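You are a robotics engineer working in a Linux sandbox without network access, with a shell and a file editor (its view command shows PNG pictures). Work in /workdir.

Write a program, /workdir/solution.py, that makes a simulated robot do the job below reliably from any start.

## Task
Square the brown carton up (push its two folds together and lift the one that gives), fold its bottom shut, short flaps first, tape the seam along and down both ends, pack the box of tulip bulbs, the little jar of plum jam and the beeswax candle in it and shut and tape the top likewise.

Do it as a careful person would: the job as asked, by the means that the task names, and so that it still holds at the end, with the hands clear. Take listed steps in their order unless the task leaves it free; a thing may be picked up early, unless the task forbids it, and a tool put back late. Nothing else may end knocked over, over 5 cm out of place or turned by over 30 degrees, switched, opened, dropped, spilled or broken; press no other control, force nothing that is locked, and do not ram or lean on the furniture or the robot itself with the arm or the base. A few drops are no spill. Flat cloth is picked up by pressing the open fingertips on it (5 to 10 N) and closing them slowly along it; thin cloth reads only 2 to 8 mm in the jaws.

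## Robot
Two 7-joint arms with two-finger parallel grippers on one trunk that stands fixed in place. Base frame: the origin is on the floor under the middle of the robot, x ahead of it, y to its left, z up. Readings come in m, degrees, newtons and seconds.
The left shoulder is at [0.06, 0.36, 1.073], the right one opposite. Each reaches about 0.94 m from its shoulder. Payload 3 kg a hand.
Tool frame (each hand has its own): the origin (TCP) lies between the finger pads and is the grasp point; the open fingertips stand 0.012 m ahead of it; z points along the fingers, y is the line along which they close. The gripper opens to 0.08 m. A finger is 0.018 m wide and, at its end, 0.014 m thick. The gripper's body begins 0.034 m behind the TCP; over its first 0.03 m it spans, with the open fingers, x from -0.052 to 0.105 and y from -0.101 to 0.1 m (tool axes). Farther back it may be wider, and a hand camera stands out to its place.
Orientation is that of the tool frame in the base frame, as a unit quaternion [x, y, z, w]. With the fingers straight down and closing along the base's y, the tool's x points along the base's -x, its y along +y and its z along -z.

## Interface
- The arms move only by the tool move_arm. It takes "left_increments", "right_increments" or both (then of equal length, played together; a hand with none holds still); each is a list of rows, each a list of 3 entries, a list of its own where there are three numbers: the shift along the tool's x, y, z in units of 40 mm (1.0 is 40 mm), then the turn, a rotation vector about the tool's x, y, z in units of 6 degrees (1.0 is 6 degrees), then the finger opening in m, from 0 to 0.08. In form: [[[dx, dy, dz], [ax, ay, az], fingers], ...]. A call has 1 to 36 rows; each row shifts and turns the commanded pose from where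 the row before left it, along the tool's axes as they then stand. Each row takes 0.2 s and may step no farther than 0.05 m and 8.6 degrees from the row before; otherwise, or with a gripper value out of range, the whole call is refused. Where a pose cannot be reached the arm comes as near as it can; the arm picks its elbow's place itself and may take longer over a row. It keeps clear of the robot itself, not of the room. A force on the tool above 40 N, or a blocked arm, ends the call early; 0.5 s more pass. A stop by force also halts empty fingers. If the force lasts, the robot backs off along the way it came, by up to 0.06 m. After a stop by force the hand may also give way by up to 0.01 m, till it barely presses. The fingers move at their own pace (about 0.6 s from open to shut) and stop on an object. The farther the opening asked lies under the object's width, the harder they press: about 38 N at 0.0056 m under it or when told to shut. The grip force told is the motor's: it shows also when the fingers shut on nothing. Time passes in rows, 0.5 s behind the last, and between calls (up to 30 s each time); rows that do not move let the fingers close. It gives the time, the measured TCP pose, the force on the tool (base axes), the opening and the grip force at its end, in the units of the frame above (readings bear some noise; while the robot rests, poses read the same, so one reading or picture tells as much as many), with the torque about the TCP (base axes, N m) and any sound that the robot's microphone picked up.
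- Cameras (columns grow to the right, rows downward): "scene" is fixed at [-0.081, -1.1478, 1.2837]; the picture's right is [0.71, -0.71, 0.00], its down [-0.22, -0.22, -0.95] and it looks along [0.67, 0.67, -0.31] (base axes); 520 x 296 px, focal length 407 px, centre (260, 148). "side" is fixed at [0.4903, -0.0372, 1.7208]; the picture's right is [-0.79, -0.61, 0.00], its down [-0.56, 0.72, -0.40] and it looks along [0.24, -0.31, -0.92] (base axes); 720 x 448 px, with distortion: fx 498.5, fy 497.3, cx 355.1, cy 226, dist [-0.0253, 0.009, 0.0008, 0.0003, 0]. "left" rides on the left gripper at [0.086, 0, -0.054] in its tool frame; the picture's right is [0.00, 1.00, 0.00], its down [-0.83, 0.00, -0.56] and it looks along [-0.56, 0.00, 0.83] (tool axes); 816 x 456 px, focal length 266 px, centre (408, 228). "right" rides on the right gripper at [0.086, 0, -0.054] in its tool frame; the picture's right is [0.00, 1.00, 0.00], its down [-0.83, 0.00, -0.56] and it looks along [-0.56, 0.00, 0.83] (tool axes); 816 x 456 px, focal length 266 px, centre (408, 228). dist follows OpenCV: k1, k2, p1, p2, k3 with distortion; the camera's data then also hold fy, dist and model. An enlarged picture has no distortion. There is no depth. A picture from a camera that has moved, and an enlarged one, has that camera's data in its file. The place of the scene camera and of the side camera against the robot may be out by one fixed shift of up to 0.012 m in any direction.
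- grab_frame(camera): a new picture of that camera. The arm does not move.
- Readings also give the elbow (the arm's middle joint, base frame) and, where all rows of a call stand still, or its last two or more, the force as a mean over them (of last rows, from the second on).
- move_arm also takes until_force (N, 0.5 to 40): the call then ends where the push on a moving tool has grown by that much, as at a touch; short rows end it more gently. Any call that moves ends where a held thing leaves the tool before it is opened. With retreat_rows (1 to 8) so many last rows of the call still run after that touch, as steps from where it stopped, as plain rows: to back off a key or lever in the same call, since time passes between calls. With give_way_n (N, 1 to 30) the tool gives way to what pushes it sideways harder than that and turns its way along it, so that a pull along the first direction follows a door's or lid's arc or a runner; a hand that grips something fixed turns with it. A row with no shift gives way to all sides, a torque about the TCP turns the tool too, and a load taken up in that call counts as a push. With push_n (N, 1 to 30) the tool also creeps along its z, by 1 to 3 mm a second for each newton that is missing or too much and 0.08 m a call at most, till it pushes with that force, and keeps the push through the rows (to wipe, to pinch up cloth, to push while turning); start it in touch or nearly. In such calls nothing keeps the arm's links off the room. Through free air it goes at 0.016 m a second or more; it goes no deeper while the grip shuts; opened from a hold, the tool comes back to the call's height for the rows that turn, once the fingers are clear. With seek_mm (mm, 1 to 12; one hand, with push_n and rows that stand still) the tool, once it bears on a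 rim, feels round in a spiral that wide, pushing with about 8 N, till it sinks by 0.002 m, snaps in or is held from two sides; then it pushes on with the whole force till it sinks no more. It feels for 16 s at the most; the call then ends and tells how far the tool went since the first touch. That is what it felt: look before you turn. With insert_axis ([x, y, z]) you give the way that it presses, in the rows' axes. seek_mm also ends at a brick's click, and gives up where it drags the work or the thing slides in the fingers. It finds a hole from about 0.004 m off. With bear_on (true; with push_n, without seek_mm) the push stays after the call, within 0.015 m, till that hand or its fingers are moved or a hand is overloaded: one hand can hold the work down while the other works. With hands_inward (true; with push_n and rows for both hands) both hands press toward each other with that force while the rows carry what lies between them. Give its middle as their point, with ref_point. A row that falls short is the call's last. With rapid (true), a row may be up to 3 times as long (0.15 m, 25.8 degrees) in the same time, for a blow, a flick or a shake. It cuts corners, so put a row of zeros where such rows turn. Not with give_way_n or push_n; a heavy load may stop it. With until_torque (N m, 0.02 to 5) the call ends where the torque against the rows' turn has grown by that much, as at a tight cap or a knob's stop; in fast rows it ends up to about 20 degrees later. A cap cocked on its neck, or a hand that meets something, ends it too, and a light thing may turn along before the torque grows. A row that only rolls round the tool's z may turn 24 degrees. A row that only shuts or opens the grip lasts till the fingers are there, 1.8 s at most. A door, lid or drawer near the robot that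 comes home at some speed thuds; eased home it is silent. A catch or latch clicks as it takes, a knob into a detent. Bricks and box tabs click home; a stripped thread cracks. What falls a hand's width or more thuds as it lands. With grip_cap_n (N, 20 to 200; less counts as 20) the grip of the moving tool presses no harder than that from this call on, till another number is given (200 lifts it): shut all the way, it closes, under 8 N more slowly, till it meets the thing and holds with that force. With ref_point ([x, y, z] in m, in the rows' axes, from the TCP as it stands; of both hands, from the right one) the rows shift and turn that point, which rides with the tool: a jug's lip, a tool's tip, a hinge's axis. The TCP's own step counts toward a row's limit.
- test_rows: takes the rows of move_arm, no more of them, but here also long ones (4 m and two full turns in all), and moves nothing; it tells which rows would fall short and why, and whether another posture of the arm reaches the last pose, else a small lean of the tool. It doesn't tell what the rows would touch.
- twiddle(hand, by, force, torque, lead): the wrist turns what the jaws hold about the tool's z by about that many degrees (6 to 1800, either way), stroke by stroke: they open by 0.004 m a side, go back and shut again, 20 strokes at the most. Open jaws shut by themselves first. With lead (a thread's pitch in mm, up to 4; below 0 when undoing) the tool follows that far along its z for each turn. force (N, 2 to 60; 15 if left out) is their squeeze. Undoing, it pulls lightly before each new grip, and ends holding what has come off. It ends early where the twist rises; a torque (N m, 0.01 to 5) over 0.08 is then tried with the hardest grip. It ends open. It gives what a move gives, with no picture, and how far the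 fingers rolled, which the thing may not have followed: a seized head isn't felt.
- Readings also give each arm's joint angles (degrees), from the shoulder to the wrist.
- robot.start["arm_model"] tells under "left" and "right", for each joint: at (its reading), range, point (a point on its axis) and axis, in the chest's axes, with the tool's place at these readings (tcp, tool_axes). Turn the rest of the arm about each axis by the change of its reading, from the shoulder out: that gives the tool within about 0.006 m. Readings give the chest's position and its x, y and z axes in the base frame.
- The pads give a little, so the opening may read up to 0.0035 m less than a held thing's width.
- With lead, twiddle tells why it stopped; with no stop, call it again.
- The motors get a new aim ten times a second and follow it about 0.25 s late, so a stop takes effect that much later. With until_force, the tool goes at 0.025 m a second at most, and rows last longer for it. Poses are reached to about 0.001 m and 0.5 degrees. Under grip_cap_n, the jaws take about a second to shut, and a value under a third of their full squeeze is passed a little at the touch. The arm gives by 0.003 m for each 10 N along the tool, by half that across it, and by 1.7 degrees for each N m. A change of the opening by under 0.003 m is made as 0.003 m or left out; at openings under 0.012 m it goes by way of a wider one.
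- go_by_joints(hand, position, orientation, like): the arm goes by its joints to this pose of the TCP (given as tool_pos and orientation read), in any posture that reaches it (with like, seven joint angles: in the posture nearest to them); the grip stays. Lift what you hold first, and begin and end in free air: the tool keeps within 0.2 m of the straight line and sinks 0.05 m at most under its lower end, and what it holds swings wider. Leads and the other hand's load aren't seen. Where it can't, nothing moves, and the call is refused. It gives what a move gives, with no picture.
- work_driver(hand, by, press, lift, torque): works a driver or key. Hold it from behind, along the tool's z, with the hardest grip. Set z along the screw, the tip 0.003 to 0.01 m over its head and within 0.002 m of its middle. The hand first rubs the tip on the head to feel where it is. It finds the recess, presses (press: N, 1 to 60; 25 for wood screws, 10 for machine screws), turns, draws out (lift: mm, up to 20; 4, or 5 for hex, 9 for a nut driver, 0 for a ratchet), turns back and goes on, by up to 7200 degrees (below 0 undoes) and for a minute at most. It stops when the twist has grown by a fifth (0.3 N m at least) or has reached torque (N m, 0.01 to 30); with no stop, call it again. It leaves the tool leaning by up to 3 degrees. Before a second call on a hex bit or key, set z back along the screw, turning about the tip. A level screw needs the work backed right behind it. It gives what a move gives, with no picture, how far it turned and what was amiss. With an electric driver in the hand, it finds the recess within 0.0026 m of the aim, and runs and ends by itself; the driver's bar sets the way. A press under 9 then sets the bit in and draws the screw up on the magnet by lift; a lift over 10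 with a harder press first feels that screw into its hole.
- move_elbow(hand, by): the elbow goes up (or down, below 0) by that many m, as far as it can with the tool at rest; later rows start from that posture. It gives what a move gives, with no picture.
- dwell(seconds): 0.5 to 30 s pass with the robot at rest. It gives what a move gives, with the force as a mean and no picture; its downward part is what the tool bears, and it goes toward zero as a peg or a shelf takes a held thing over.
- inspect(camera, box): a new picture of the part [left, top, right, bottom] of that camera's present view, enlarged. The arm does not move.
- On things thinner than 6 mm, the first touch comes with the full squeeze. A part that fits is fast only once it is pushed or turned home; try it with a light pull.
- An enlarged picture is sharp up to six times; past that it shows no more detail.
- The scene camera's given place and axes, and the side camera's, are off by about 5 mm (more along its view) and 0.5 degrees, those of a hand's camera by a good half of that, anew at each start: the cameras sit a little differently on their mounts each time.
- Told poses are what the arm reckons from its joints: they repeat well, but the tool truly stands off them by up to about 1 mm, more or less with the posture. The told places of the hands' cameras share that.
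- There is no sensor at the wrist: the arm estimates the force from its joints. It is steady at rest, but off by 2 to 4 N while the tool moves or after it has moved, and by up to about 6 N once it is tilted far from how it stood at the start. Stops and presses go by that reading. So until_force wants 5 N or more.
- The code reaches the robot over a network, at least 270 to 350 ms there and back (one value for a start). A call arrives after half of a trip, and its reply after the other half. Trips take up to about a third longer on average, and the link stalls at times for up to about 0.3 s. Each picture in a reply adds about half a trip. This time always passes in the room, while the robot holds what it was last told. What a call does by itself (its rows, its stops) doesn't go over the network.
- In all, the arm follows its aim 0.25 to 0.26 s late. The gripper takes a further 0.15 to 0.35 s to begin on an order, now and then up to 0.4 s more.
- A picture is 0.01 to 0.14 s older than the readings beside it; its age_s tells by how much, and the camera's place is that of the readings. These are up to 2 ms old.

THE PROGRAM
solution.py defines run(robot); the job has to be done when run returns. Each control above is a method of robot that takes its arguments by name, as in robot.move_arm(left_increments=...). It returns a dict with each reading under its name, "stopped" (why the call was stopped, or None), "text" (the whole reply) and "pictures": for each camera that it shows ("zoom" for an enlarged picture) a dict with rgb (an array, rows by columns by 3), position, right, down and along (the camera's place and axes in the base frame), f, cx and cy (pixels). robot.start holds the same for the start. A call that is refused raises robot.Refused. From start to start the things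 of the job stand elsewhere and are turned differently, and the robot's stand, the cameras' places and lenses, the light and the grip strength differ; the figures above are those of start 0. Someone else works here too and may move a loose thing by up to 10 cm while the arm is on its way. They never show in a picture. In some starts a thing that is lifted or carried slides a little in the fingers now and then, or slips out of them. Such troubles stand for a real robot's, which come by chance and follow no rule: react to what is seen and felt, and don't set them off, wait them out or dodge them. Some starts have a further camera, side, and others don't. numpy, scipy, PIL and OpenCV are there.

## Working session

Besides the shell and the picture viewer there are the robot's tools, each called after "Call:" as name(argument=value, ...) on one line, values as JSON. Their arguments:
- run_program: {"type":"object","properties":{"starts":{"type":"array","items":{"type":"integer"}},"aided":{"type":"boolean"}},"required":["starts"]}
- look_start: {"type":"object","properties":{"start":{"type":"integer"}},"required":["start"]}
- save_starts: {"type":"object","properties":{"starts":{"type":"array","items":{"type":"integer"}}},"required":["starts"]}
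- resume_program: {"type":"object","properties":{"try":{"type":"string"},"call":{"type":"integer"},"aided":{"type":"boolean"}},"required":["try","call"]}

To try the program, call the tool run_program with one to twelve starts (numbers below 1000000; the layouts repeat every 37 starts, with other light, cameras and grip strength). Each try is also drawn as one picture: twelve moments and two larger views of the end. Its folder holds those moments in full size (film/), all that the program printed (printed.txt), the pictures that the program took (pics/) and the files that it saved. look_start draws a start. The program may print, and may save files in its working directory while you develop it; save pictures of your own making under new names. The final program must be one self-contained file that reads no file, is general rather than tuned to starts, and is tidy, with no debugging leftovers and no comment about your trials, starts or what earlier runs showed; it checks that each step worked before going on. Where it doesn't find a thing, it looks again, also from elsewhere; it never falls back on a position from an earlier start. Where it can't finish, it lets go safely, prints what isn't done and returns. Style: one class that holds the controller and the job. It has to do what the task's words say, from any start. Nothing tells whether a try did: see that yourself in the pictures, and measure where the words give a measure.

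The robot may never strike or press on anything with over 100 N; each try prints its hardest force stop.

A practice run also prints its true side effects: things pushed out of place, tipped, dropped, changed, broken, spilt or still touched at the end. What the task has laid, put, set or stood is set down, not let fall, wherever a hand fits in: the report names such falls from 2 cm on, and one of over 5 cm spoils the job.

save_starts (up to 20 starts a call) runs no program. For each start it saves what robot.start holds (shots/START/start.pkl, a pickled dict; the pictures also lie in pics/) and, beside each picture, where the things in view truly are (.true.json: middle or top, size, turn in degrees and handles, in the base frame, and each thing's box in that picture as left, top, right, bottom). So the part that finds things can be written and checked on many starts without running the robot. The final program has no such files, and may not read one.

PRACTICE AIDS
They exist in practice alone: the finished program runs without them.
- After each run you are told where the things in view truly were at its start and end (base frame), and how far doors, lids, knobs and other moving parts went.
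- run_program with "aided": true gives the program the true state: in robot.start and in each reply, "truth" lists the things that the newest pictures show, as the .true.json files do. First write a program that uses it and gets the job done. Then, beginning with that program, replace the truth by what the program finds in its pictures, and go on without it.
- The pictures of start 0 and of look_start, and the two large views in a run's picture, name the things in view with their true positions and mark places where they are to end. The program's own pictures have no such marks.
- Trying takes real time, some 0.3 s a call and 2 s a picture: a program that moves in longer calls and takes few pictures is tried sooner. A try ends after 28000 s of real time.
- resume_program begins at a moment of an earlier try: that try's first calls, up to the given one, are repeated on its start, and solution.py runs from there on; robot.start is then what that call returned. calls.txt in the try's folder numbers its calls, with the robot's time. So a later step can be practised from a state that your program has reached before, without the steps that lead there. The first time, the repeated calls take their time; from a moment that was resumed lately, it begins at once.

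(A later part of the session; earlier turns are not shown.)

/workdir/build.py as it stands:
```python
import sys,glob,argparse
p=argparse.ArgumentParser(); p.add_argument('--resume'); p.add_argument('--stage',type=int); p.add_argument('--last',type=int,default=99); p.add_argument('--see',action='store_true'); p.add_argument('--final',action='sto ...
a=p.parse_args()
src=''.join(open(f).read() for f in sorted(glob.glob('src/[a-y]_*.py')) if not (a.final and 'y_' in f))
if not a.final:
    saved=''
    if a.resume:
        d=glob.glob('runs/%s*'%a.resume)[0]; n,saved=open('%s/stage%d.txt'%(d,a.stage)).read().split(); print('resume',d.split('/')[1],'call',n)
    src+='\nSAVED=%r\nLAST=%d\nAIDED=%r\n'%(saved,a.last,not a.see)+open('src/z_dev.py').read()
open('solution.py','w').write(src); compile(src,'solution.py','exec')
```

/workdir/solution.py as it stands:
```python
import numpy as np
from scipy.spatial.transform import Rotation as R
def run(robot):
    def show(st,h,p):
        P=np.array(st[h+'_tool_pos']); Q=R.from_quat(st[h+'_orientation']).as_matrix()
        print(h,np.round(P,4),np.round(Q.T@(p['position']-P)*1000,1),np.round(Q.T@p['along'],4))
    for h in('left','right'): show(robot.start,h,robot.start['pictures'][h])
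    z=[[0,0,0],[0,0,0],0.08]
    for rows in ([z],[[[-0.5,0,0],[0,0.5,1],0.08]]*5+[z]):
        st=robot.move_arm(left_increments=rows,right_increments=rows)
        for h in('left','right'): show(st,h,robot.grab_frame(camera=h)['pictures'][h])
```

```bash
cd /workdir && wc -l src/*.py build.py && cat src/a_head.py src/a_start.py
```

```text
  151 src/a_head.py
  235 src/a_sight.py
   21 src/a_start.py
  196 src/b_motion.py
  175 src/c_vision.py
  644 src/d_job.py
  109 src/z_dev.py
   10 build.py
 1541 total
"""Makes up a flat carton, packs it and tapes it shut, with two arms and their hand cameras.

A pose is (position, rotation matrix, finger opening) of a tool in the base frame.
The carton's axes are `a` along its long walls and `n` across them.
"""
import copy
import itertools
import re
from types import SimpleNamespace

import cv2
import numpy as np
from scipy.optimize import least_squares
from scipy.spatial.transform import Rotation, Slerp

HANDS = ("left", "right")
UP = np.array([0.0, 0.0, 1.0])
TABLE = 0.77
TABLE_TOP = np.array([(x, y, TABLE) for x in np.arange(0.53, 0.96, 0.01) for y in np.arange(-0.84, 0.2, 0.01)])
OPEN = 0.08
TIP = 0.012                         # the fingertips stand this far ahead of the TCP
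# The outline of an open finger's black pad, as the hand's camera sees it; tool frame.
PAD = np.array([(7.6, 39, 10.8), (7.6, 49.7, 10.8), (7.6, 49.7, -5.5), (7.6, 47.1, -5.5),
                (-7.6, 47.1, -5.5), (-7.6, 39, -5.5), (-7.6, 39, 0.5)]) / 1000

# The carton: wall middles from its centre, flap length, card thickness, hinge heights.
HALF_A, HALF_N, FLAP, CARD = 0.1018, 0.0717, 0.071, 0.003
LONG_WALL, SHORT_WALL, WALL_HEIGHT, SLOT = 0.2, 0.14, 0.096, 0.0034
RIM_BOTTOM_UP, RIM_UPRIGHT, SHORT_DROP = 0.167, 0.098, 0.004
FLOOR = 0.0075
FLAPS = (0, 90, 180, 270)           # the flaps are named by their outward directions from a

# Places where both arms reach well.
FLAT_PLACE, FLAT_YAW = np.array([0.675, -0.19, TABLE]), -90.0
WORK_PLACE, STAND_YAW, TAPE_YAW = np.array([0.633, -0.135, TABLE]), -80.0, -18.0
WORK_EDGE = -0.47                   # loose things wait to the right of this line

CARTON, TULIPS, JAR, CANDLE, GUN = "carton", "box of tulip bulbs", "jar of plum jam", "beeswax candle", "tape gun"
# Half length, half width, corner radius and height of each loose thing.
SHAPES = {TULIPS: (0.045, 0.026, 0.0, 0.042), JAR: (0.027, 0.027, 0.027, 0.068),
          CANDLE: (0.024, 0.024, 0.024, 0.054), GUN: (0.154, 0.063, 0.02, 0.058)}
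# Their parts as seen: x, y, lowest and highest z, then the radius, or the half length and the half width.
PARTS = {TULIPS: [(0, 0, 0, 0.0416, 0.044, 0.0253)], CANDLE: [(0, 0, 0, 0.052, 0.0237)],
         JAR: [(0, 0, 0, 0.05, 0.0265), (0, 0, 0.055, 0.0665, 0.025)],
         GUN: [(-0.088, -0.0175, 0.017, 0.0425, 0.065, 0.0107), (0.036, 0.01, 0.053, 0.054, 0.0368),
               (0.036, 0.01, 0.005, 0.054, 0.0536), (0.1395, -0.049, 0.005, 0.055, 0.012)]}
# Colours against the table's, as logarithms of red over green, green over blue and brightness, each with its spread.
TINTS = {TULIPS: [((-0.75, 0.12, -0.6), (0.25, 0.2, 0.8))], GUN: [((-0.9, -0.4, -0.6), (0.3, 0.17, 0.8))],
         CANDLE: [((0.02, 0.54, -0.3), (0.15, 0.17, 0.6))],
         JAR: [((0.18, -0.25, -1.0), (0.2, 0.2, 0.4)), ((0.05, 0.4, -0.5), (0.1, 0.17, 0.35))]}
CARD_TINT = [((0.0, -0.11, -0.3), (0.07, 0.09, 0.12))]
# The hand is longer than the carton, so it goes in diagonally and tilted. For each good: its
# place along a and n, the hand's heading from a, its roll and pitch, and how deep it grips.
PACKING = {TULIPS: (0.049, 0.005, -61, 17, 22, 0.016), JAR: (-0.056, 0.031, 66, 17, 15, 0.020),
           CANDLE: (-0.044, -0.030, -67, -17, 14, 0.016)}

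HANDLE = 0.024                                  # the width of the gun's handle
GUN_GRIP = np.array([-0.030, -0.017, 0.03])     # on the handle next to the roll, from the middle of the gun's foot
ROLLER = np.array([-0.171, -0.033, 0.0])        # the roller's axle from that grip; x runs to the handle's end
ROLLER_RADIUS, TAPE = 0.012, 0.048              # the tape's width
TAIL = 0.052                                    # the tape goes this far down the ends
CUTTING_LEAN = 38                               # at this lean the blade meets the tape on the near end
GUN_PITCH = 17.5                                # pitched so, the hand's camera braces the handle against the gun's weight


def unit(v):
    return np.asarray(v, float) / np.linalg.norm(v)


def turn(axis, degrees):
    return Rotation.from_rotvec(unit(axis) * np.radians(degrees)).as_matrix()


def heading(yaw):
    return np.array([np.cos(np.radians(yaw)), np.sin(np.radians(yaw)), 0.0])


def axes(yaw):
    return heading(yaw), heading(yaw + 90)


def wrap(degrees, period=360):
    return (degrees + period / 2) % period - period / 2


def frame(z, x):
    """The rotation whose z axis is z and whose x axis lies nearest to x."""
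    z = unit(z)
    x = unit(x - z * (x @ z))
    return np.column_stack([x, np.cross(z, x), z])


def leaning(toward, lean, camera):
    """Fingers down, the wrist leaning `toward` a side by `lean` degrees, the camera on side `camera`."""
    return frame(-UP * np.cos(np.radians(lean)) - toward * np.sin(np.radians(lean)), camera)


def by_tip(tip, rotation, gap):
    return tip - rotation[:, 2] * TIP, rotation, gap


def shifted(pose, by):
    return (pose[0] + by, *pose[1:])


def by_hand(left, right):
    """The list of poses of each hand that is given one pose or several."""
    return {hand: [way] if isinstance(way[0], np.ndarray) else list(way)
            for hand, way in zip(HANDS, (left, right)) if way is not None}


def together(*pairs):
    """From pairs of poses (left, right), the way of each hand; None for a hand without poses."""
    return [None if way[0] is None else way for way in zip(*pairs)]


def apart(left, right):
    """The two poses drawn apart till both hands have room to turn, or None where they have it."""
    lack = 0.25 - (left[0][1] - right[0][1])
    return (shifted(left, heading(90) * lack / 2), shifted(right, heading(-90) * lack / 2)) if lack > 0.03 else None


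def spaced(first, last, step=10):
    return np.linspace(first, last, int(np.ceil(abs(last - first) / step)) + 1)


def angle_between(first, second):
    return np.degrees(Rotation.from_matrix(first.T @ second).magnitude())


def shape_of(name, tipped):
    """A thing that has tipped over lies with its top toward its right or left."""
    half_a, half_n, _, height = SHAPES[name]
    return (half_a, height / 2, 0.0, 2 * half_n) if tipped else SHAPES[name]


def block_distance(points, middle, yaw, shape):
    """How far the points lie outside an upright block with rounded corners."""
    half_a, half_n, radius, height = shape
    local = np.abs((points - middle) @ np.column_stack(axes(yaw))) - [half_a - radius, half_n - radius]
    sideways = np.linalg.norm(np.maximum(local, 0), axis=-1) + np.minimum(local.max(-1), 0) - radius
    return np.maximum(sideways, points[..., 2] - TABLE - height)


def hand_underside(gap):
    """Points of the hand that could meet something below it, in the tool frame."""
    fingers = [(x, s * (gap / 2 + y), z) for x in (-0.009, 0.009) for s in (-1, 1)
               for y, z in ((0, TIP), (0.014, TIP), (0.025, -0.021))]
    body = [(x, y, -0.034) for x in (-0.02, 0.02) for y in np.linspace(-0.102, 0.102, 9)]
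    fittings = [(x, y, -0.043) for x in (-0.052, 0.075, 0.103) for y in (-0.02, 0.02)]
    return np.array(fingers + body + fittings)


class CartonPacker:
    """The controller and the job. A step that fails raises RuntimeError."""

    def __init__(self, robot):
        self.robot = robot
        self.state = robot.start
        self.arms = {hand: self.arm_model(hand) for hand in HANDS}
        self.aim = {hand: (*self.pose(hand), OPEN) for hand in HANDS}
        self.held = None                # what the right hand holds
        self.hold = 0, 0.0              # at what pitch and depth
        self.homes = {}                 # where each thing was first taken from
        self.things = {}                # name: (middle of its foot, yaw)
        self.tipped = set()             # the things that lie on their sides
        self.packed = set()
        self.middle = self.yaw = None   # the carton's foot
        self.wall = 2.0                 # the angle between its walls
        self.rim = None                 # height of the upper long flaps' hinges
        self.flaps = {}                 # the upper flaps' angles by outward direction; inward is positive
        self.mount = {hand: (self.state["pictures"][hand]["position"] - self.pose(hand)[0]) @ self.pose(hand)[1] for hand in HANDS}
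```

```bash
cd /workdir && cat src/b_motion.py
```

```text
    # ---------------------------------------------------------------- arms

    def arm_model(self, hand):
        model, chest = self.state["arm_model"][hand], np.array(self.state["chest position"])
        ends = np.radians(model["range"]).T
        ends[0, 3] = np.radians(22)     # the robot does not stretch its elbow any further
        return {"at": np.radians(model["at"]), "range": ends,
                "point": np.array(model["point"]) + chest, "axis": np.array([unit(x) for x in model["axis"]]),
                "tcp": np.array(model["tcp"]) + chest,
                "tool": Rotation.from_matrix(np.array(model["tool_axes"]).T).as_matrix()}

    def pose(self, hand):
        return (np.array(self.state[hand + "_tool_pos"], float),
                Rotation.from_quat(self.state[hand + "_orientation"]).as_matrix())

    def force(self, hand):
        return np.array(self.state[hand + "_wrist_force"], float)

    def gap(self, hand):
        return self.state[hand + "_finger_gap"]

    def joints(self, hand):
        return np.radians(self.state[hand + "_joint angles"])

    def forward(self, hand, joints):
        """The tool's position and rotation at these joint angles, and the Jacobian."""
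        arm = self.arms[hand]
        turns = Rotation.from_rotvec(arm["axis"] * (joints - arm["at"])[:, None]).as_matrix()
        rotation, shift = np.eye(3), np.zeros(3)
        points, directions = np.zeros((7, 3)), np.zeros((7, 3))
        for i in range(7):
            points[i], directions[i] = rotation @ arm["point"][i] + shift, rotation @ arm["axis"][i]
            shift = shift + rotation @ (arm["point"][i] - turns[i] @ arm["point"][i])
            rotation = rotation @ turns[i]
        tcp = rotation @ arm["tcp"] + shift
        return tcp, rotation @ arm["tool"], np.vstack([np.cross(directions, tcp - points).T, 0.3 * directions.T])

    def solve(self, hand, pose, joints, rounds=40):
        """Joint angles for the pose, away from the joints' ends, and how strained they are."""
        low, high = self.arms[hand]["range"]
        for left in range(rounds, 0, -1):
            position, rotation, jacobian = self.forward(hand, joints)
            error = np.r_[pose[0] - position, 0.3 * Rotation.from_matrix(pose[1] @ rotation.T).as_rotvec()]
            inverse = jacobian.T @ np.linalg.inv(jacobian @ jacobian.T + 2e-4 * np.eye(6))
            change = inverse @ error
            if left > 8:
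                pull = -0.6 * ((2 * joints - low - high) / (high - low)) ** 5
                pull[2] -= 0.08 * joints[2]
                change += pull - inverse @ (jacobian @ pull)
            joints = np.clip(joints + change * min(1, 0.3 / (np.abs(change).max() + 1e-9)), low, high)
        strain = np.sum(((2 * joints - low - high) / (high - low)) ** 6) + 0.1 * abs(joints[2]) + 0.3 * (joints[5] < 0)
        return joints, strain + 1000 * np.linalg.norm(error)

    def posture(self, hand, pose, then=(), forearm=(0, 80, -80)):
        """The least strained posture for the pose, from which the poses `then` can be followed."""
        reach = pose[0] - self.arms[hand]["point"][0]
        swing = np.degrees(np.arctan2(reach[1], reach[0])) * self.arms[hand]["axis"][0, 2]
        options = []
        for twist, roll in itertools.product(forearm, (-45, 60, -150)):
            first, strain = self.solve(hand, pose, np.radians([swing, 30, 0, 100, twist, 60, roll]))
            joints = first
            for later in then if strain < 3 else ():
                joints, later_strain = self.solve(hand, later, joints, 20)
                strain = max(strain, later_strain)
            options.append((strain, first))
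        return min(options, key=lambda option: option[0])

    @staticmethod
    def rows_between(start, end, step, spin):
        return max(np.linalg.norm(end[0] - start[0]) / step, angle_between(start[1], end[1]) / spin)

    def move(self, left=None, right=None, step=0.04, spin=8.0, settle=0, slack=0.004, **options):
        """Straight moves through a pose or a list of poses for each hand, the hands in step.

        A row goes `step` m and `spin` degrees at most, and a stretched arm may fall short by `slack`.
        Returns whether it ended at an asked-for touch.
        """
        given = by_hand(left, right)
        length = max(map(len, given.values()))
        ways = {hand: [self.aim[hand]] + way + way[-1:] * (length - len(way)) for hand, way in given.items()}
        path = {hand: [] for hand in ways}
        for i in range(length):
            count = max(1, int(np.ceil(max(self.rows_between(*way[i:i + 2], step, spin) for way in ways.values()) - 1e-6)))
            for hand, way in ways.items():
                (start, rotation, _), (end, final, gap) = way[i:i + 2]
                twist = Rotation.from_matrix(rotation.T @ final).as_rotvec()
                path[hand] += [(start + (end - start) * part, rotation @ Rotation.from_rotvec(twist * part).as_matrix(), gap)
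                               for part in np.arange(1, count + 1) / count]
        return self.play({hand: poses + poses[-1:] * settle for hand, poses in path.items()}, slack, options)

    def rows(self, hand, poses):
        return [[(before[1].T @ (after[0] - before[0]) / 0.04).tolist(),
                 (np.degrees(Rotation.from_matrix(before[1].T @ after[1]).as_rotvec()) / 6).tolist(), float(after[2])]
                for before, after in zip([self.aim[hand]] + poses, poses)]

    def in_reach(self, hand, poses):
        return "fall short" not in self.robot.test_rows(**{hand + "_increments": self.rows(hand, poses)})["text"]

    def play(self, path, slack, options):
        total = len(next(iter(path.values())))
        for first in range(0, total, 36):
            rows = {hand + "_increments": self.rows(hand, poses[first:first + 36]) for hand, poses in path.items()}
            self.state = self.robot.move_arm(**rows, **options)
            text, stop = self.state["text"], self.state["stopped"]
            self.aim.update({hand: poses[first:first + 36][-1] for hand, poses in path.items()})
            if stop:
                self.take_stock(HANDS)
                if "as was asked" in stop:
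                    return True
                if "left the tool" in stop and self.held is None:
                    done = first + int(re.search(r"row (\d+)", stop).group(1)) - 1
                    return self.move(**{hand: poses[min(done, total - 1):] for hand, poses in path.items()}, **options)
                raise RuntimeError(stop)
            if "out of reach" in text:
                short = max(np.linalg.norm(self.pose(hand)[0] - self.aim[hand][0]) for hand in path)
                self.take_stock([hand for hand in path if hand + " hand out of reach" in text])
                if short > slack:
                    raise RuntimeError("a pose was out of reach")
        return False

    def take_stock(self, hands):
        """Counts further moves from where the hands really are."""
        self.aim.update({hand: (*self.pose(hand), self.aim[hand][2]) for hand in hands})

    def hover(self, left=None, right=None, step=0.03, **options):
        """A move that ends at rest in free air, where the aim is set right; a load bends the wrist, though."""
        self.move(left, right, step, settle=1, **options)
        for hand in by_hand(left, right):
            position, rotation = self.pose(hand)
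            self.aim[hand] = position, self.aim[hand][1] if hand == "right" and self.held else rotation, self.aim[hand][2]

    def travel(self, left=None, right=None, pace=1.0):
        """A move through free air; two hands keep far enough apart to turn.

        Of a list of poses it goes to the first, in a posture that suits the others as well.
        """
        ways = by_hand(left, right)
        start = len(ways) == 2 and apart(self.aim["left"], self.aim["right"])
        end = len(ways) == 2 and apart(ways["left"][0], ways["right"][0])
        if start:
            self.move(*start, slack=0.05)
        if end:
            self.swing({hand: [pose] + ways[hand] for hand, pose in zip(HANDS, end)}, pace)
            self.hover(ways["left"][0], ways["right"][0], slack=0.03)
        else:
            self.swing(ways, pace)

    def swing(self, ways, pace):
        """Goes along the joints, so that the wrists wind the right way round."""
        parts, curves, postures, count = np.linspace(0, 1, 25), {}, {}, 2
        for hand, (goal, *then) in ways.items():
            start, end = self.joints(hand), self.posture(hand, goal, then)[1]
            positions, rotations, _ = map(np.array, zip(*[self.forward(hand, start + (end - start) * part) for part in parts]))
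            for pose, index, share in ((self.aim[hand], 0, 1 - parts), (goal, -1, parts)):
                positions += np.outer(share, pose[0] - positions[index])
                twist = Rotation.from_matrix(pose[1] @ rotations[index].T).as_rotvec()
                rotations = Rotation.from_rotvec(np.outer(share, twist)).as_matrix() @ rotations
            positions[:, 2] = np.maximum(positions[:, 2], np.linspace(positions[0, 2], positions[-1, 2], 25))
            poses = list(zip(positions, rotations))
            rows = max(self.rows_between(*pair, 0.05 * pace, 8.5 * pace) for pair in zip(poses, poses[1:]))
            count = max(count, int(np.ceil(25 * rows)))
            curves[hand], postures[hand] = (positions, Slerp(parts, Rotation.from_matrix(rotations)), goal[2]), end
        times = np.linspace(0, 1, count + 1)[1:]
        try:
            self.hover(step=0.05, spin=8.59, slack=0.03, **{
                hand: [(np.array([np.interp(t, parts, column) for column in positions.T]), slerp(t).as_matrix(), gap) for t in times]
                for hand, (positions, slerp, gap) in curves.items()})
        except RuntimeError:
            if self.state["stopped"]:
                raise
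            for hand, way in ways.items():
                self.by_joints(hand, way[0], postures[hand])

    def by_joints(self, hand, pose, joints):
        """The robot's own way to a pose and a posture."""
        self.state = self.robot.go_by_joints(hand=hand, position=pose[0].tolist(), like=np.degrees(joints).tolist(),
                                             orientation=Rotation.from_matrix(pose[1]).as_quat().tolist())
        self.take_stock([hand])
        if self.state["stopped"]:
            raise RuntimeError(self.state["stopped"])

    def grip(self, hand, gap, **options):
        self.move(**{hand: (*self.aim[hand][:2], gap)}, **options)

    def rise(self, height, hands=HANDS):
        """Lifts the hands straight up till their TCPs are at least this high over the table."""
        lifts = {hand: TABLE + height - self.aim[hand][0][2] for hand in hands}
        ways = {hand: shifted(self.aim[hand], UP * lift) for hand, lift in lifts.items() if lift > 0.005}
        if ways:
            self.move(**ways, slack=0.1)

    @staticmethod
    def rest_pose(hand):
        position = {"left": [0.45, 0.30, TABLE + 0.33], "right": [0.53, -0.48, TABLE + 0.33]}[hand]
        return np.array(position), frame(-UP, heading(180)), OPEN
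```

```bash
cd /workdir && cat src/c_vision.py
```

```text
    # ---------------------------------------------------------------- looking

    def look(self, hand, fingers=False):
        """A view from the hand's camera, without its fingers and what they hold unless these are asked for."""
        position, rotation = self.pose(hand)
        hidden = [] if fingers else [finger_hull(side, self.gap(hand)) for side in (-1, 1)]
        if hand == "right" and self.held:
            hidden.append(np.array(list(itertools.product((-0.04, 0.04), (-0.027, 0.027), (-0.01, 0.05)))))
        return make_view(self.robot.grab_frame(camera=hand)["pictures"][hand], position + rotation @ self.mount[hand],
                         [position + points @ rotation.T for points in hidden])

    def calibrate(self, hand):
        """Finds how the camera sits on the hand from where it sees the open fingers' pads."""
        view, (position, rotation) = self.look(hand, fingers=True), self.pose(hand)
        pads = position + np.vstack([np.stack([way[:-1], way[1:]], axis=1) for way in (PAD, PAD * [1, -1, 1])]) @ rotation.T

        def figure(shift, eye):
            return pads + shift, np.zeros((0, 4, 3))

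        shifts = np.mgrid[-12:13, -12:13, -16:17].reshape(3, -1).T / 1000 @ view.axes.T
        scores = support(view, view.fine, outline(view, figure, np.zeros(3)) + shifts[:, None, None])[0]
        shift = snap([view], figure, shifts[scores.argmax()], np.full(3, 0.003), (3, 2, 2))
        self.mount[hand] = self.mount[hand] - shift @ rotation
        found, length = rating([view], figure, shift)
        return found / length

    def shape(self, name):
        return shape_of(name, name in self.tipped)

    def fit_thing(self, name, views, feet, floor=0.0, hiding=()):
        """Looks for a loose thing near these feet, and where it was last seen. Returns (x, y, yaw, tipped) or None."""
        fits = []
        for tipped in (False, True)[:1 + (name != GUN)]:
            figure = thing_figure(name, tipped, floor, hiding)
            yaws = range(0, 360, 12) if name == GUN else [0]
            twists = range(-15, 16, 3) if name == GUN else range(-90, 90, 6) if tipped or name == TULIPS else [0]
            guesses = [slide(views, figure, place, 0.027, twists, 1, 0.003)[0] for place in patches(
                views, TINTS[name], [box for box, _ in thing_parts(name, tipped, np.zeros(3), floor)[:2]], feet, yaws, 2)]
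            if name in self.things and tipped == (name in self.tipped):
                guesses.append(np.r_[self.things[name][0][:2], self.things[name][1]])
            for values in guesses:
                values = snap(views, figure, values, np.array([0.003, 0.003, 3]))
                found, length = rating(views, figure, values)
                edges = found / (length + 60)
                tint = tint_share(views, TINTS[name], filling([box for box, _ in thing_parts(name, tipped, values, floor)[:2]]))
                if edges > 0.22 and tint > 0.12 and np.linalg.norm(feet[:, :2] - values[:2], axis=1).min() < 0.015:
                    fits.append((edges + 0.3 * tint - 0.05 * (tipped != (name in self.tipped)), (*values, tipped), edges, tint))
        self.fits = fits
        return max(fits)[1] if fits else None

    def note_thing(self, name, fit):
        """Takes over a fit, with the yaw that is nearest to the known one. Returns how much that changed."""
        foot, yaw, tipped = np.r_[fit[:2], TABLE], fit[2], fit[3]
        known_foot, known_yaw = self.things.get(name, (foot, yaw))
        twist = wrap(yaw - known_yaw, 360 if name == GUN else 180) * (tipped or name in (GUN, TULIPS))
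        change = np.linalg.norm(foot - known_foot) + abs(twist) / 1000 + (tipped != (name in self.tipped))
        self.things[name] = foot, known_yaw + twist
        self.tipped = self.tipped - {name} | ({name} if tipped else set())
        return change

    def free_table(self, names):
        """The places on the table that neither these things nor the standing carton take up."""
        blocks = [(*self.things[name], self.shape(name)) for name in names]
        blocks += [(self.middle, self.yaw, (HALF_A, HALF_N, 0, self.rim))] if self.rim else []
        return TABLE_TOP[np.min([np.ones(len(TABLE_TOP))] + [block_distance(TABLE_TOP, *block) for block in blocks], axis=0) > 0.005]

    def fit_near(self, name):
        feet = self.free_table(set(self.things) - {name})
        return self.fit_thing(name, [self.look("right")], feet[np.linalg.norm(feet - self.things[name][0], axis=1) < 0.13])

    def find_thing(self, name):
        """Looks at a thing from the right hand. Returns how far it is from where it was expected."""
        fit = self.fit_near(name)
        if fit is None:
            raise RuntimeError(f"the {name} is not where it was seen")
        return self.note_thing(name, fit)

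    def still_there(self, name):
        fit = self.fit_near(name)
        return fit is not None and np.linalg.norm(self.things[name][0][:2] - fit[:2]) < 0.015

    def carton_figure(self, values, eye):
        boxes = carton_boxes(values, self.rim)
        return box_lines(boxes), boxes

    def carton_values(self):
        return np.r_[self.middle[:2], self.yaw, self.wall, [self.flaps[flap] for flap in FLAPS if self.rim]]

    def fit_carton(self, views, guesses, bent):
        """Fits the carton, the first guess being the likeliest; if it was `bent`, all its angles are tried. Returns whether it is there."""
        def refined(values):
            if bent and self.rim is None:
                values = scan(views, self.carton_figure, values, 3, np.arange(2, 110, 3))
            for flap in range(4 if bent and self.rim else 0):
                values = scan(views, self.carton_figure, values, 4 + flap, np.arange(-126, 91, 4), slice(12 * flap, 12 * flap + 12))
            return snap(views, self.carton_figure, values, np.array([0.003, 0.003, 2, 2, 8, 8, 8, 8])[:len(values)])

        fits = [refined(guess) for guess in guesses]
        found, length = np.transpose([rating(views, self.carton_figure, values) for values in fits])
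        best = np.argmax(found - CHANCE * length + 0.02 * length[0] * (np.arange(len(fits)) == 0))
        self.fits = best, fits, found / (length + 1), length
        if found[best] < 0.2 * length[best] + 100:
            return False
        values = fits[best]
        self.middle, self.yaw, self.wall = np.r_[values[:2], TABLE], values[2], values[3]
        self.flaps = dict(zip(FLAPS, values[4:]))
        return True

    def find_carton(self, hands, bent=False):
        """Looks at the carton from these hands. Returns how far it is from where it was expected."""
        self.views, known = [self.look(hand) for hand in hands], self.carton_values()
        if not self.fit_carton(self.views, [known] + slide(self.views, self.carton_figure, known, 0.11, range(-27, 28, 3), 2, 0.008), bent):
            raise RuntimeError("the carton is not where it was seen")
        return np.linalg.norm(self.middle[:2] - known[:2])

    def find_lying(self, views):
        """Searches the whole table for the carton that does not stand yet."""
        flat = np.vstack([UP * (TABLE + CARD), np.diag([(LONG_WALL + SHORT_WALL) / 2, WALL_HEIGHT / 2 + FLAP, CARD])])
        places = patches(views, CARD_TINT, [flat], TABLE_TOP[::3], range(-180, 0, 12), 2)
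        guesses = [np.r_[x, y, yaw + twist, 2] for x, y, yaw in places for twist in (0, 180)]
        guesses = guesses if self.middle is None else [self.carton_values()] + guesses
        return self.fit_carton(views, [slide(views, self.carton_figure, guess, 0.06, range(-18, 19, 3), 1, 0.006)[0] for guess in guesses], True)

    def find_all(self, views, missing):
        """Returns those of the missing things that these views do not show."""
        for name in list(missing):
            if name == CARTON:
                found = self.find_lying(views)
            else:
                found = self.fit_thing(name, views, self.free_table(set(self.things) - set(missing)))
                if found:
                    self.note_thing(name, found)
            missing = [other for other in missing if other != name or not found]
        return missing

    def survey(self):
        """Looks the table over, from further places as long as something is missing."""
        missing = [name for name in (GUN, TULIPS, CANDLE, JAR) if name not in self.packed] + [CARTON] * (self.rim is None)
        self.rise(0.3)
        for x, left_y, right_y, pitch in ((0.55, -0.03, -0.52, 0), (0.70, 0.05, -0.65, 25), (0.62, -0.12, -0.40, 10)):
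            self.travel(*[(np.array([x, y, TABLE + 0.33]), leaning(heading(0), pitch, heading(180)), OPEN) for y in (left_y, right_y)])
            if self.middle is None:
                for hand in HANDS:
                    self.calibrate(hand)
            missing = self.find_all([self.look(hand) for hand in HANDS], missing)
            if not missing:
                self.travel(left=self.rest_pose("left"))
                return
        raise RuntimeError("could not find the " + " and the ".join(missing))

    def look_round(self):
        """After trouble. A good that slipped over the open carton may lie in it."""
        if self.rim:
            self.view_carton()
        name = self.hold[0]
        if self.rim == RIM_UPRIGHT and name in PACKING and name in self.things:
            feet = TABLE_TOP[block_distance(TABLE_TOP, self.middle, self.yaw, (HALF_A - 0.02, HALF_N - 0.02, 0, 1)) < 0]
            if self.fit_thing(name, self.views, feet, FLOOR, carton_boxes(self.carton_values(), self.rim)):
                self.packed.add(name)
                del self.things[name]
        self.survey()

    def tape_shares(self, views):
        """How well the tape's two edges show on each half of the seam and down each end."""
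        top, shares = self.middle + UP * (self.rim + CARD), []
        boxes = carton_boxes(self.carton_values(), self.rim)[4:8]
        for out in (self.a, -self.a):
            corner = top + out * (HALF_A + CARD)
            for way in ([top, top + out * (HALF_A - 0.005)], [corner - UP * 0.012, corner - UP * 0.036]):
                lines = np.array([np.add(way, self.n * side * TAPE / 2) for side in (1, -1)])
                shifts = np.outer(np.arange(-0.018, 0.0181, 0.0005), self.n)[:, None, None]
                found, length = sum(support(view, view.fine, cut(lines, seen_pieces(view.eye, lines, boxes)) + shifts) for view in views)
                shares.append((found / (length + 1)).max())
        return shares
```

```bash
cd /workdir && sed -n 1,330p src/d_job.py
```

```text
    # ---------------------------------------------------------------- loose things

    def clearance(self, points, skip):
        """The least distance of the points from all loose things but one."""
        return np.min([block_distance(points, *place, SHAPES[name]).min(-1) + (name == skip)
                       for name, place in self.things.items()], axis=0)

    @staticmethod
    def grasp_pose(name, foot, yaw, pitch=0, depth=0.0, gap=OPEN):
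        """The hand on an upright thing, its camera toward `yaw` and raised by `pitch` degrees."""
        if name == GUN:
            return foot + turn(UP, yaw) @ GUN_GRIP, leaning(-heading(yaw), GUN_PITCH, -heading(yaw)), min(gap, 0.06)
        return by_tip(foot + UP * (SHAPES[name][3] - depth), leaning(-heading(yaw), pitch, heading(yaw)), gap)

    def ease(self, name, pose):
        """How hard the pose is for the right hand: strain of the arm and lack of room."""
        room = self.clearance(pose[0] + hand_underside(pose[2]) @ pose[1].T, name)
        return self.posture("right", pose, forearm=(0,))[0] + 500 * max(0.0, 0.012 - room)

    def reach_for(self, name, pitch, depth):
        """Brings the open right hand round a thing, looking on the way. Returns whether it got there."""
        def pose(height):
            foot, yaw = self.things[name]
            return shifted(self.grasp_pose(name, foot, yaw + twist, pitch, depth), UP * height - heading(yaw) * 0.008 * (name == GUN))

        foot, yaw = self.things[name]
        options = {GUN: [0], TULIPS: [0, 180]}.get(name, range(0, 360, 30))
        twist = min(options, key=lambda twist: self.ease(name, self.grasp_pose(name, foot, yaw + twist, pitch, depth)))
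        high, low = (0.16, 0.05) if name == GUN else (0.12, 0.04)
        self.travel(right=[pose(high), pose(0)])
        if self.find_thing(name) > 0.02:
            return False
        self.hover(right=pose(low))
        if self.find_thing(name) > 0.012:
            return False
        self.move(right=pose(low))
        return not self.move(right=pose(0), step=0.005, until_force=7)

    def pick(self, name, pitch=0, depth=0.0):
        """Takes a thing with the right hand and lifts it."""
        for _ in range(5):
            if self.reach_for(name, pitch, depth):
                if name == GUN:         # a finger is slid up to the roll, which then braces the grip
                    self.grip("right", HANDLE + 0.003)
                    self.move(right=shifted(self.aim["right"], heading(self.things[GUN][1]) * 0.012), step=0.003, settle=1)
                self.grip("right", 0.0, grip_cap_n=200 if name == GUN else 20)
                if -0.007 < self.gap("right") - (HANDLE if name == GUN else 2 * SHAPES[name][1]) < 0.003:
                    self.held, self.hold = name, (pitch, depth)
                    self.homes.setdefault(name, self.things[name])
                    self.move(right=shifted(self.aim["right"], UP * 0.085), step=0.02)
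                    return
                self.grip("right", 0.06 if name == GUN else OPEN)
            self.rise(0.18, ["right"])
        raise RuntimeError("could not take hold of the " + name)

    def set_down(self, pose):
        """Lowers what the right hand holds till it stands, and lets it go."""
        self.hover(right=shifted(pose, UP * 0.02), step=0.025)
        self.move(right=shifted(pose, -UP * 0.003), step=0.004, until_force=6)
        self.held = None
        self.grip("right", min(OPEN, self.gap("right") + 0.014))

    def stand_down(self, name, foot, yaw, pitch=0, depth=0.0):
        """Carries the held thing to a place on the table."""
        pose = self.grasp_pose(name, foot, yaw, pitch, depth, 0.0)
        self.travel(right=[shifted(pose, UP * (0.22 if name == GUN else 0.085)), pose], pace=0.7)
        self.set_down(pose)
        self.things[name] = foot, yaw
        self.rise(0.18, ["right"])

    def free_spot(self, name, pitch, depth):
        """A place for a good outside the work area and off the flat carton's way there."""
        half_a, half_n = SHAPES[name][:2]
        ring = [(x * half_a, y * half_n, 0) for x, y in itertools.product((-1, 0, 1), repeat=2)]
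        options = []
        for yaw in (90, 135, 180, 225, 270):
            feet = np.array([(x, y, TABLE) for x in np.arange(0.54, 0.80, 0.01) for y in np.arange(WORK_EDGE - 0.22, WORK_EDGE, 0.01)])
            outline = feet[:, None] + ring @ turn(UP, yaw).T
            room = np.min([self.clearance(outline, name), WORK_EDGE + 0.02 - outline[..., 1].max(1), outline[..., 0].min(1) - 0.52]
                          + [block_distance(outline, self.middle + (FLAT_PLACE - self.middle) * part, self.yaw, (0.17, 0.119, 0, 0.01)).min(1)
                             for part in np.linspace(0, 1, 5)], axis=0)
            room = np.minimum(room, 0.035) - 0.04 * np.abs(feet[:, 0] - 0.68)
            for index in np.argsort(-room)[:12:4]:
                pose = self.grasp_pose(name, feet[index], yaw, pitch, depth, 2 * half_n + 0.014)
                options.append((self.ease(name, pose) - 100 * room[index], feet[index], yaw))
        return min(options, key=lambda option: option[0])[1:]

    def make_room(self):
        """Stands the goods aside that are where the carton is to be made up."""
        for name in (TULIPS, CANDLE, JAR):
            if self.things[name][0][1] + SHAPES[name][1] > WORK_EDGE:
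                self.pick(name, 8, 0.02)
                self.stand_down(name, *self.free_spot(name, 8, 0.02), 8, 0.02)

    # ---------------------------------------------------------------- squaring up

    @property
    def a(self):
        return heading(self.yaw)

    @property
    def n(self):
        return heading(self.yaw + 90)

    def approach(self, ways):
        """Travels over the carton and looks, till it is where the hands expect it. ways() gives their poses."""
        for _ in range(4):
            left, right = ways()
            self.travel(left, right)
            if self.find_carton(list(by_hand(left, right))) < 0.02:
                return
        raise RuntimeError("the carton is not where it was seen")

    def lay_flat(self):
        """Slides the flat carton to its place under the fingertips: with one hand till both reach it."""
        def hands(part, height):
            away, twist = FLAT_PLACE - self.middle, np.clip(wrap(FLAT_YAW - self.yaw), -50, 50)
            tip = self.middle + away * part + UP * (0.0095 + height)
            if not both:
                return None, by_tip(tip, leaning(heading(180), 8, heading(180)), OPEN)
            reach = 0.12 / max(1.0, 1.2 * abs(heading(-90 - twist / 2) @ self.n))
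            out = heading(90 + twist * (part - 0.5))
            return [by_tip(tip + out * reach * side, frame(-UP, out * side), 0.03) for side in (1, -1)]

        for _ in range(6):
            distance = np.linalg.norm(FLAT_PLACE - self.middle)
            if distance < 0.02 and abs(wrap(FLAT_YAW - self.yaw)) < 4:
                return
            both = distance < 0.05
            self.approach(lambda: together(hands(0, 0.14), hands(1, 0)))
            self.hover(*hands(0, 0.01))
            self.move(*hands(0, -0.005), step=0.004, settle=1)
            self.move(*together(*[hands(part, -0.005) for part in np.linspace(0, 1, 6)[1:]]), step=0.01, spin=3, settle=1)
            self.move(*together(hands(1, 0.03), hands(1, 0.12)), slack=0.05)
            self.rise(0.24, ["right"])
            self.middle, self.yaw = FLAT_PLACE, self.yaw + both * np.clip(wrap(FLAT_YAW - self.yaw), -50, 50)
            self.find_carton(["right"])
        raise RuntimeError("the flat carton would not slide to its place")

    def push_folds(self, extra):
        """Pushes the two folds together and lifts the one that gives; the left hand stays at its fold."""
        def finger(fold, out, lean, height):
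            tilt = np.radians(lean)
            return by_tip(fold + out * 0.009 * np.cos(tilt) + UP * (0.009 * abs(np.sin(tilt)) + height), leaning(out, lean, out), 0.0)

        def hands(angle, squeeze, height=0.0):
            a, swing = self.a, np.radians(angle)
            near = self.middle - a * (LONG_WALL + SHORT_WALL) / 2
            far = near + a * LONG_WALL + SHORT_WALL * (a * np.cos(swing) + UP * np.sin(swing))
            return (finger(near + a * squeeze, -a, np.interp(angle, [35, 75], [4, 30]), height + 0.0007),
                    finger(far - a * squeeze, a, np.interp(angle, [20, 45], [8, -8]), height - np.interp(angle, [25, 55], [0, 0.004])))

        start = self.wall
        self.approach(lambda: together(hands(start, -0.018, 0.12), hands(85, 0)))
        self.hover(*hands(start, -0.018, 0.012))
        self.move(*together(hands(start, -0.018), hands(start, 0.006)), step=0.004, settle=1)
        if start < 15:
            self.move(*together(*[hands(angle, squeeze + extra) for angle, squeeze in ((6, 0.009), (10, 0.012), (15, 0.012))]),
                      step=0.003, settle=1)
        self.move(*together(*[hands(angle, np.interp(angle, [20, 30, 45, 75, 85], [0.010, 0.005, 0.0025, 0.0025, 0]))
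                              for angle in spaced(max(start, 20), 85, 5)]), step=0.01, spin=3, settle=1)
        self.move(right=[hands(angle, 0.002 - 0.0005 * (85 - angle))[1] for angle in spaced(80, 40)], step=0.015)
        self.wall = max(start, 34)

    def corner_pose(self, angle, press):
        """The right fingertips astride the raised fold of the opened carton."""
        a, gap, swing = self.a, 0.024, np.radians(angle)
        rotation = leaning(a, 90 - np.interp(angle, [60, 90, 120, 170], [35, 48, 62, 85]), -self.n)
        fold = self.middle + a * (LONG_WALL - SHORT_WALL) / 2 + UP * 0.0035 + SHORT_WALL * (a * np.cos(swing) + UP * np.sin(swing))
        inward = -a * np.cos(swing / 2) - UP * np.sin(swing / 2)
        depth = gap / 2 / np.tan(swing / 2) - 0.0035 / np.sin(swing / 2)
        return by_tip(fold + inward * (depth + press), rotation, gap)

    def bend_square(self):
        """Bends the walls well past square, so that they spring back to square."""
        self.rise(0.2, ["right"])
        self.travel(right=[shifted(self.corner_pose(60, -0.10), UP * 0.04)] + [self.corner_pose(x, 0) for x in (45, 90, 135)])
        self.find_carton(["right"])
        if self.wall < 22:
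            raise RuntimeError("the flat carton did not open")
        self.move(right=self.corner_pose(self.wall, -0.025), step=0.03)
        self.move(right=self.corner_pose(self.wall, 0.008), step=0.005)
        self.move(right=[self.corner_pose(angle, 0.008) for angle in spaced(self.wall + 3, 75, 5)], step=0.01, spin=3)
        angles, backing = spaced(78, 108, 5), self.aim["left"]
        self.move([shifted(backing, -self.a * 0.0013 * (angle - 76)) for angle in angles],
                  [shifted(self.corner_pose(angle, 0.006), -UP * 0.002) for angle in angles], step=0.01, spin=3)
        self.move(left=[shifted(self.aim["left"], UP * up - self.a * back) for up, back in ((0.01, 0.03), (0.25, 0.04))], slack=0.05)
        angle = 125
        self.move(right=[self.corner_pose(x, 0.006) for x in spaced(110, angle, 5)], step=0.01, spin=3, settle=2)
        while angle < 140 and np.linalg.norm(self.force("right")) < 15:
            angle += 4
            self.move(right=self.corner_pose(angle, 0.006), step=0.005, settle=2)
        self.move(right=[self.corner_pose(x, 0.003 - 0.0006 * max(0, 110 - x)) for x in spaced(angle, 70)], step=0.015, spin=3)
        self.move(right=shifted(self.corner_pose(75, -0.11), UP * 0.05))
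        self.wall = 87
        self.find_carton(HANDS)

    def square_up(self):
        for extra in (0.0, 0.003, 0.005):
            if self.wall < 15:
                self.lay_flat()
            self.push_folds(extra)
            self.bend_square()
            if abs(self.wall - 90) < 15:
                return
        raise RuntimeError("the carton does not stay square")

    # ---------------------------------------------------------------- moving the carton

    @staticmethod
    def clamp_pose(point, inward, toward, tilt, gap):
        """Fingertips flat on a wall at `point`, the fingers tilted `toward` a direction along it."""
        tilt = np.radians(tilt)
        rotation = frame(inward * np.cos(tilt) + toward * np.sin(tilt), -toward)
        return by_tip(point - inward * 0.009 * abs(np.sin(tilt)), rotation, gap)

    def carry(self, clamp, lift, squeeze, count=19):
        """Takes the carton between both hands along clamp(side, part, squeeze), part from 0 to 1."""
        def hands(part, press, height=0.0):
            return [shifted(clamp(side, part, press), UP * height) for side in (-1, 1)]

        parts = np.linspace(0, 1, count)
        self.approach(lambda: together(hands(0, -0.05, 0.14), *[hands(part, 0, lift(part)) for part in parts[::3]]))
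        self.hover(*together(hands(0, -0.04), hands(0, -0.012)))
        self.move(*hands(0, squeeze), step=0.004, settle=2)
        self.check_clamp()
        self.move(*hands(0, squeeze, lift(0)), step=0.01)
        self.move(*together(*[hands(part, squeeze, lift(part)) for part in parts[1:]]), step=0.02, spin=5, settle=1)
        self.check_clamp()
        self.move(*hands(1, squeeze, -0.001), step=0.004, settle=1)
        self.move(*hands(1, -0.03), step=0.01)
        self.move(*hands(1, -0.06, 0.2), slack=0.05)

    def clamping(self):
        between = unit(self.pose("left")[0] - self.pose("right")[0])
        return (self.force("left") - self.force("right")) @ between / 2 > 3

    def check_clamp(self):
        if not self.clamping():
            raise RuntimeError("the carton is not between the hands")

    def stand_bottom_up(self):
        """Tips the squared tube onto its top flaps."""
        def clamp(side, part, squeeze):
            swing = np.radians(self.wall)
            start = self.middle + self.a * SHORT_WALL / 2 * (np.cos(swing) - 1) + UP * (0.003 + SHORT_WALL / 2 * np.sin(swing))
            a = heading(self.yaw + (STAND_YAW - self.yaw) * part)
            tipped = turn(a, -90 * part)
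            point = start + (WORK_PLACE + UP * 0.118 - start) * part + tipped @ (UP + a / np.tan(swing)) * 0.02
            return self.clamp_pose(point + side * a * (HALF_A + CARD / 2 - squeeze), -side * a, tipped @ turn(a, 40) @ -UP, 10, 0.035)

        self.carry(clamp, lambda part: np.interp(part, [0, 1 / 3, 2 / 3, 1], [0.03, 0.06, 0.05, 0.02]), 0.004)
        self.stands(STAND_YAW, RIM_BOTTOM_UP)

    def turn_over(self):
        """Turns the carton end over end onto its taped bottom."""
        def clamp(side, part, squeeze):
            start, n = self.middle + UP * 0.108, heading(self.yaw + (TAPE_YAW - self.yaw) * part + 90)
            point = start + (WORK_PLACE + UP * 0.063 - start) * part - side * n * (HALF_N + CARD / 2 - squeeze)
            return self.clamp_pose(point, side * n, turn(n, 180 * part) @ UP, np.interp(part, [0, 1 / 3, 2 / 3, 1], [-14, -6, 6, 14]), 0.05)

        self.carry(clamp, lambda part: np.interp(part, np.arange(7) / 6, [0.022, 0.075, 0.087, 0.085, 0.082, 0.07, 0.022]), 0.005)
        self.stands(TAPE_YAW, RIM_UPRIGHT)

    def stands(self, yaw, rim):
        """Looks at the carton that was just set down with its upper flaps standing."""
        self.middle, self.yaw, self.rim, self.wall = WORK_PLACE, yaw, rim, 90
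        self.flaps = dict.fromkeys((0, 90, 180, 270), 0.0)
        self.view_carton()

    def view_carton(self):
        """Looks at the standing carton with both hands, from the two sides that they reach best."""
        out = self.n if self.yaw > -50 else -self.a
        self.rise(self.rim + 0.11)
        self.travel(*[(self.middle + out * 0.13 * side + UP * (self.rim + 0.17), frame(-UP, out * side), OPEN) for side in (1, -1)])
        self.find_carton(HANDS)

    def in_place(self, leeway=1):
        return np.linalg.norm(WORK_PLACE - self.middle) < 0.011 * leeway and abs(TAPE_YAW - self.yaw) < 3.5 * leeway

    def put_straight(self):
        """Lifts the carton back to the taping place where the work has pushed it away."""
        def clamp(side, part, squeeze):
            n = heading(self.yaw + (TAPE_YAW - self.yaw) * part + 90)
            point = self.middle + (WORK_PLACE - self.middle) * part + UP * (self.rim - 0.035)
            return self.clamp_pose(point - side * n * (HALF_N + CARD / 2 - squeeze), side * n, -UP, 14, 0.05)

        for _ in range(2):
            if not self.in_place():
                self.carry(clamp, lambda part: 0.012, 0.005, 4)
                self.middle, self.yaw = WORK_PLACE, TAPE_YAW
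                self.view_carton()

    def swing_round(self):
        """Slides the open carton to the taping place by a standing long flap."""
        def pinch(part, gap, height=0.0):
            a, n = axes(self.yaw + (TAPE_YAW - self.yaw) * part)
            return self.middle + (WORK_PLACE - self.middle) * part - n * HALF_N + UP * (self.rim + 0.051 + height), frame(-UP, -a), gap

        for _ in range(3):
            if self.in_place(2):
                return
            self.travel(left=self.rest_pose("left"))
            self.approach(lambda: (None, [pinch(0, 0.04, 0.09), pinch(1, 0.04)]))
            self.move(right=[pinch(0, 0.04, 0.05), pinch(0, 0.04)], step=0.02)
            self.grip("right", 0.0, grip_cap_n=20)
            self.move(right=[pinch(part, 0.0, 0.001) for part in np.linspace(0, 1, 7)[1:]], step=0.015, spin=5)
            self.grip("right", 0.04)
            self.middle, self.yaw = WORK_PLACE, TAPE_YAW
            self.view_carton()
        raise RuntimeError("the carton would not slide to the taping place")

    # ---------------------------------------------------------------- flaps

    def flap_frame(self, flap, angle):
        """The middle of the flap's hinge, the direction to its free edge and its outer face's normal."""
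        out, fold = heading(self.yaw + flap), np.radians(angle)
        reach, height = (HALF_N, self.rim) if flap % 180 else (HALF_A, self.rim - SHORT_DROP)
        return self.middle + out * reach + UP * height, UP * np.cos(fold) - out * np.sin(fold), out * np.cos(fold) + UP * np.sin(fold)

    def on_flap(self, flap, angle, side, rotation, radius, clear=0.0):
        """Where a fingertip touches the flap's outer (side 1) or inner (side -1) face."""
        hinge, along, face = self.flap_frame(flap, angle)
        x, y, z = rotation.T
        face, point = face * side, hinge + along * radius
        if z @ face > 0:                # the flap's edge bears on the finger's flank
            face, point = unit(face - z * (z @ face)), hinge + along * FLAP + z * (FLAP - radius)
        return point + face * (CARD / 2 + clear + 0.009 * abs(face @ x) + 0.007 * abs(face @ y))
```

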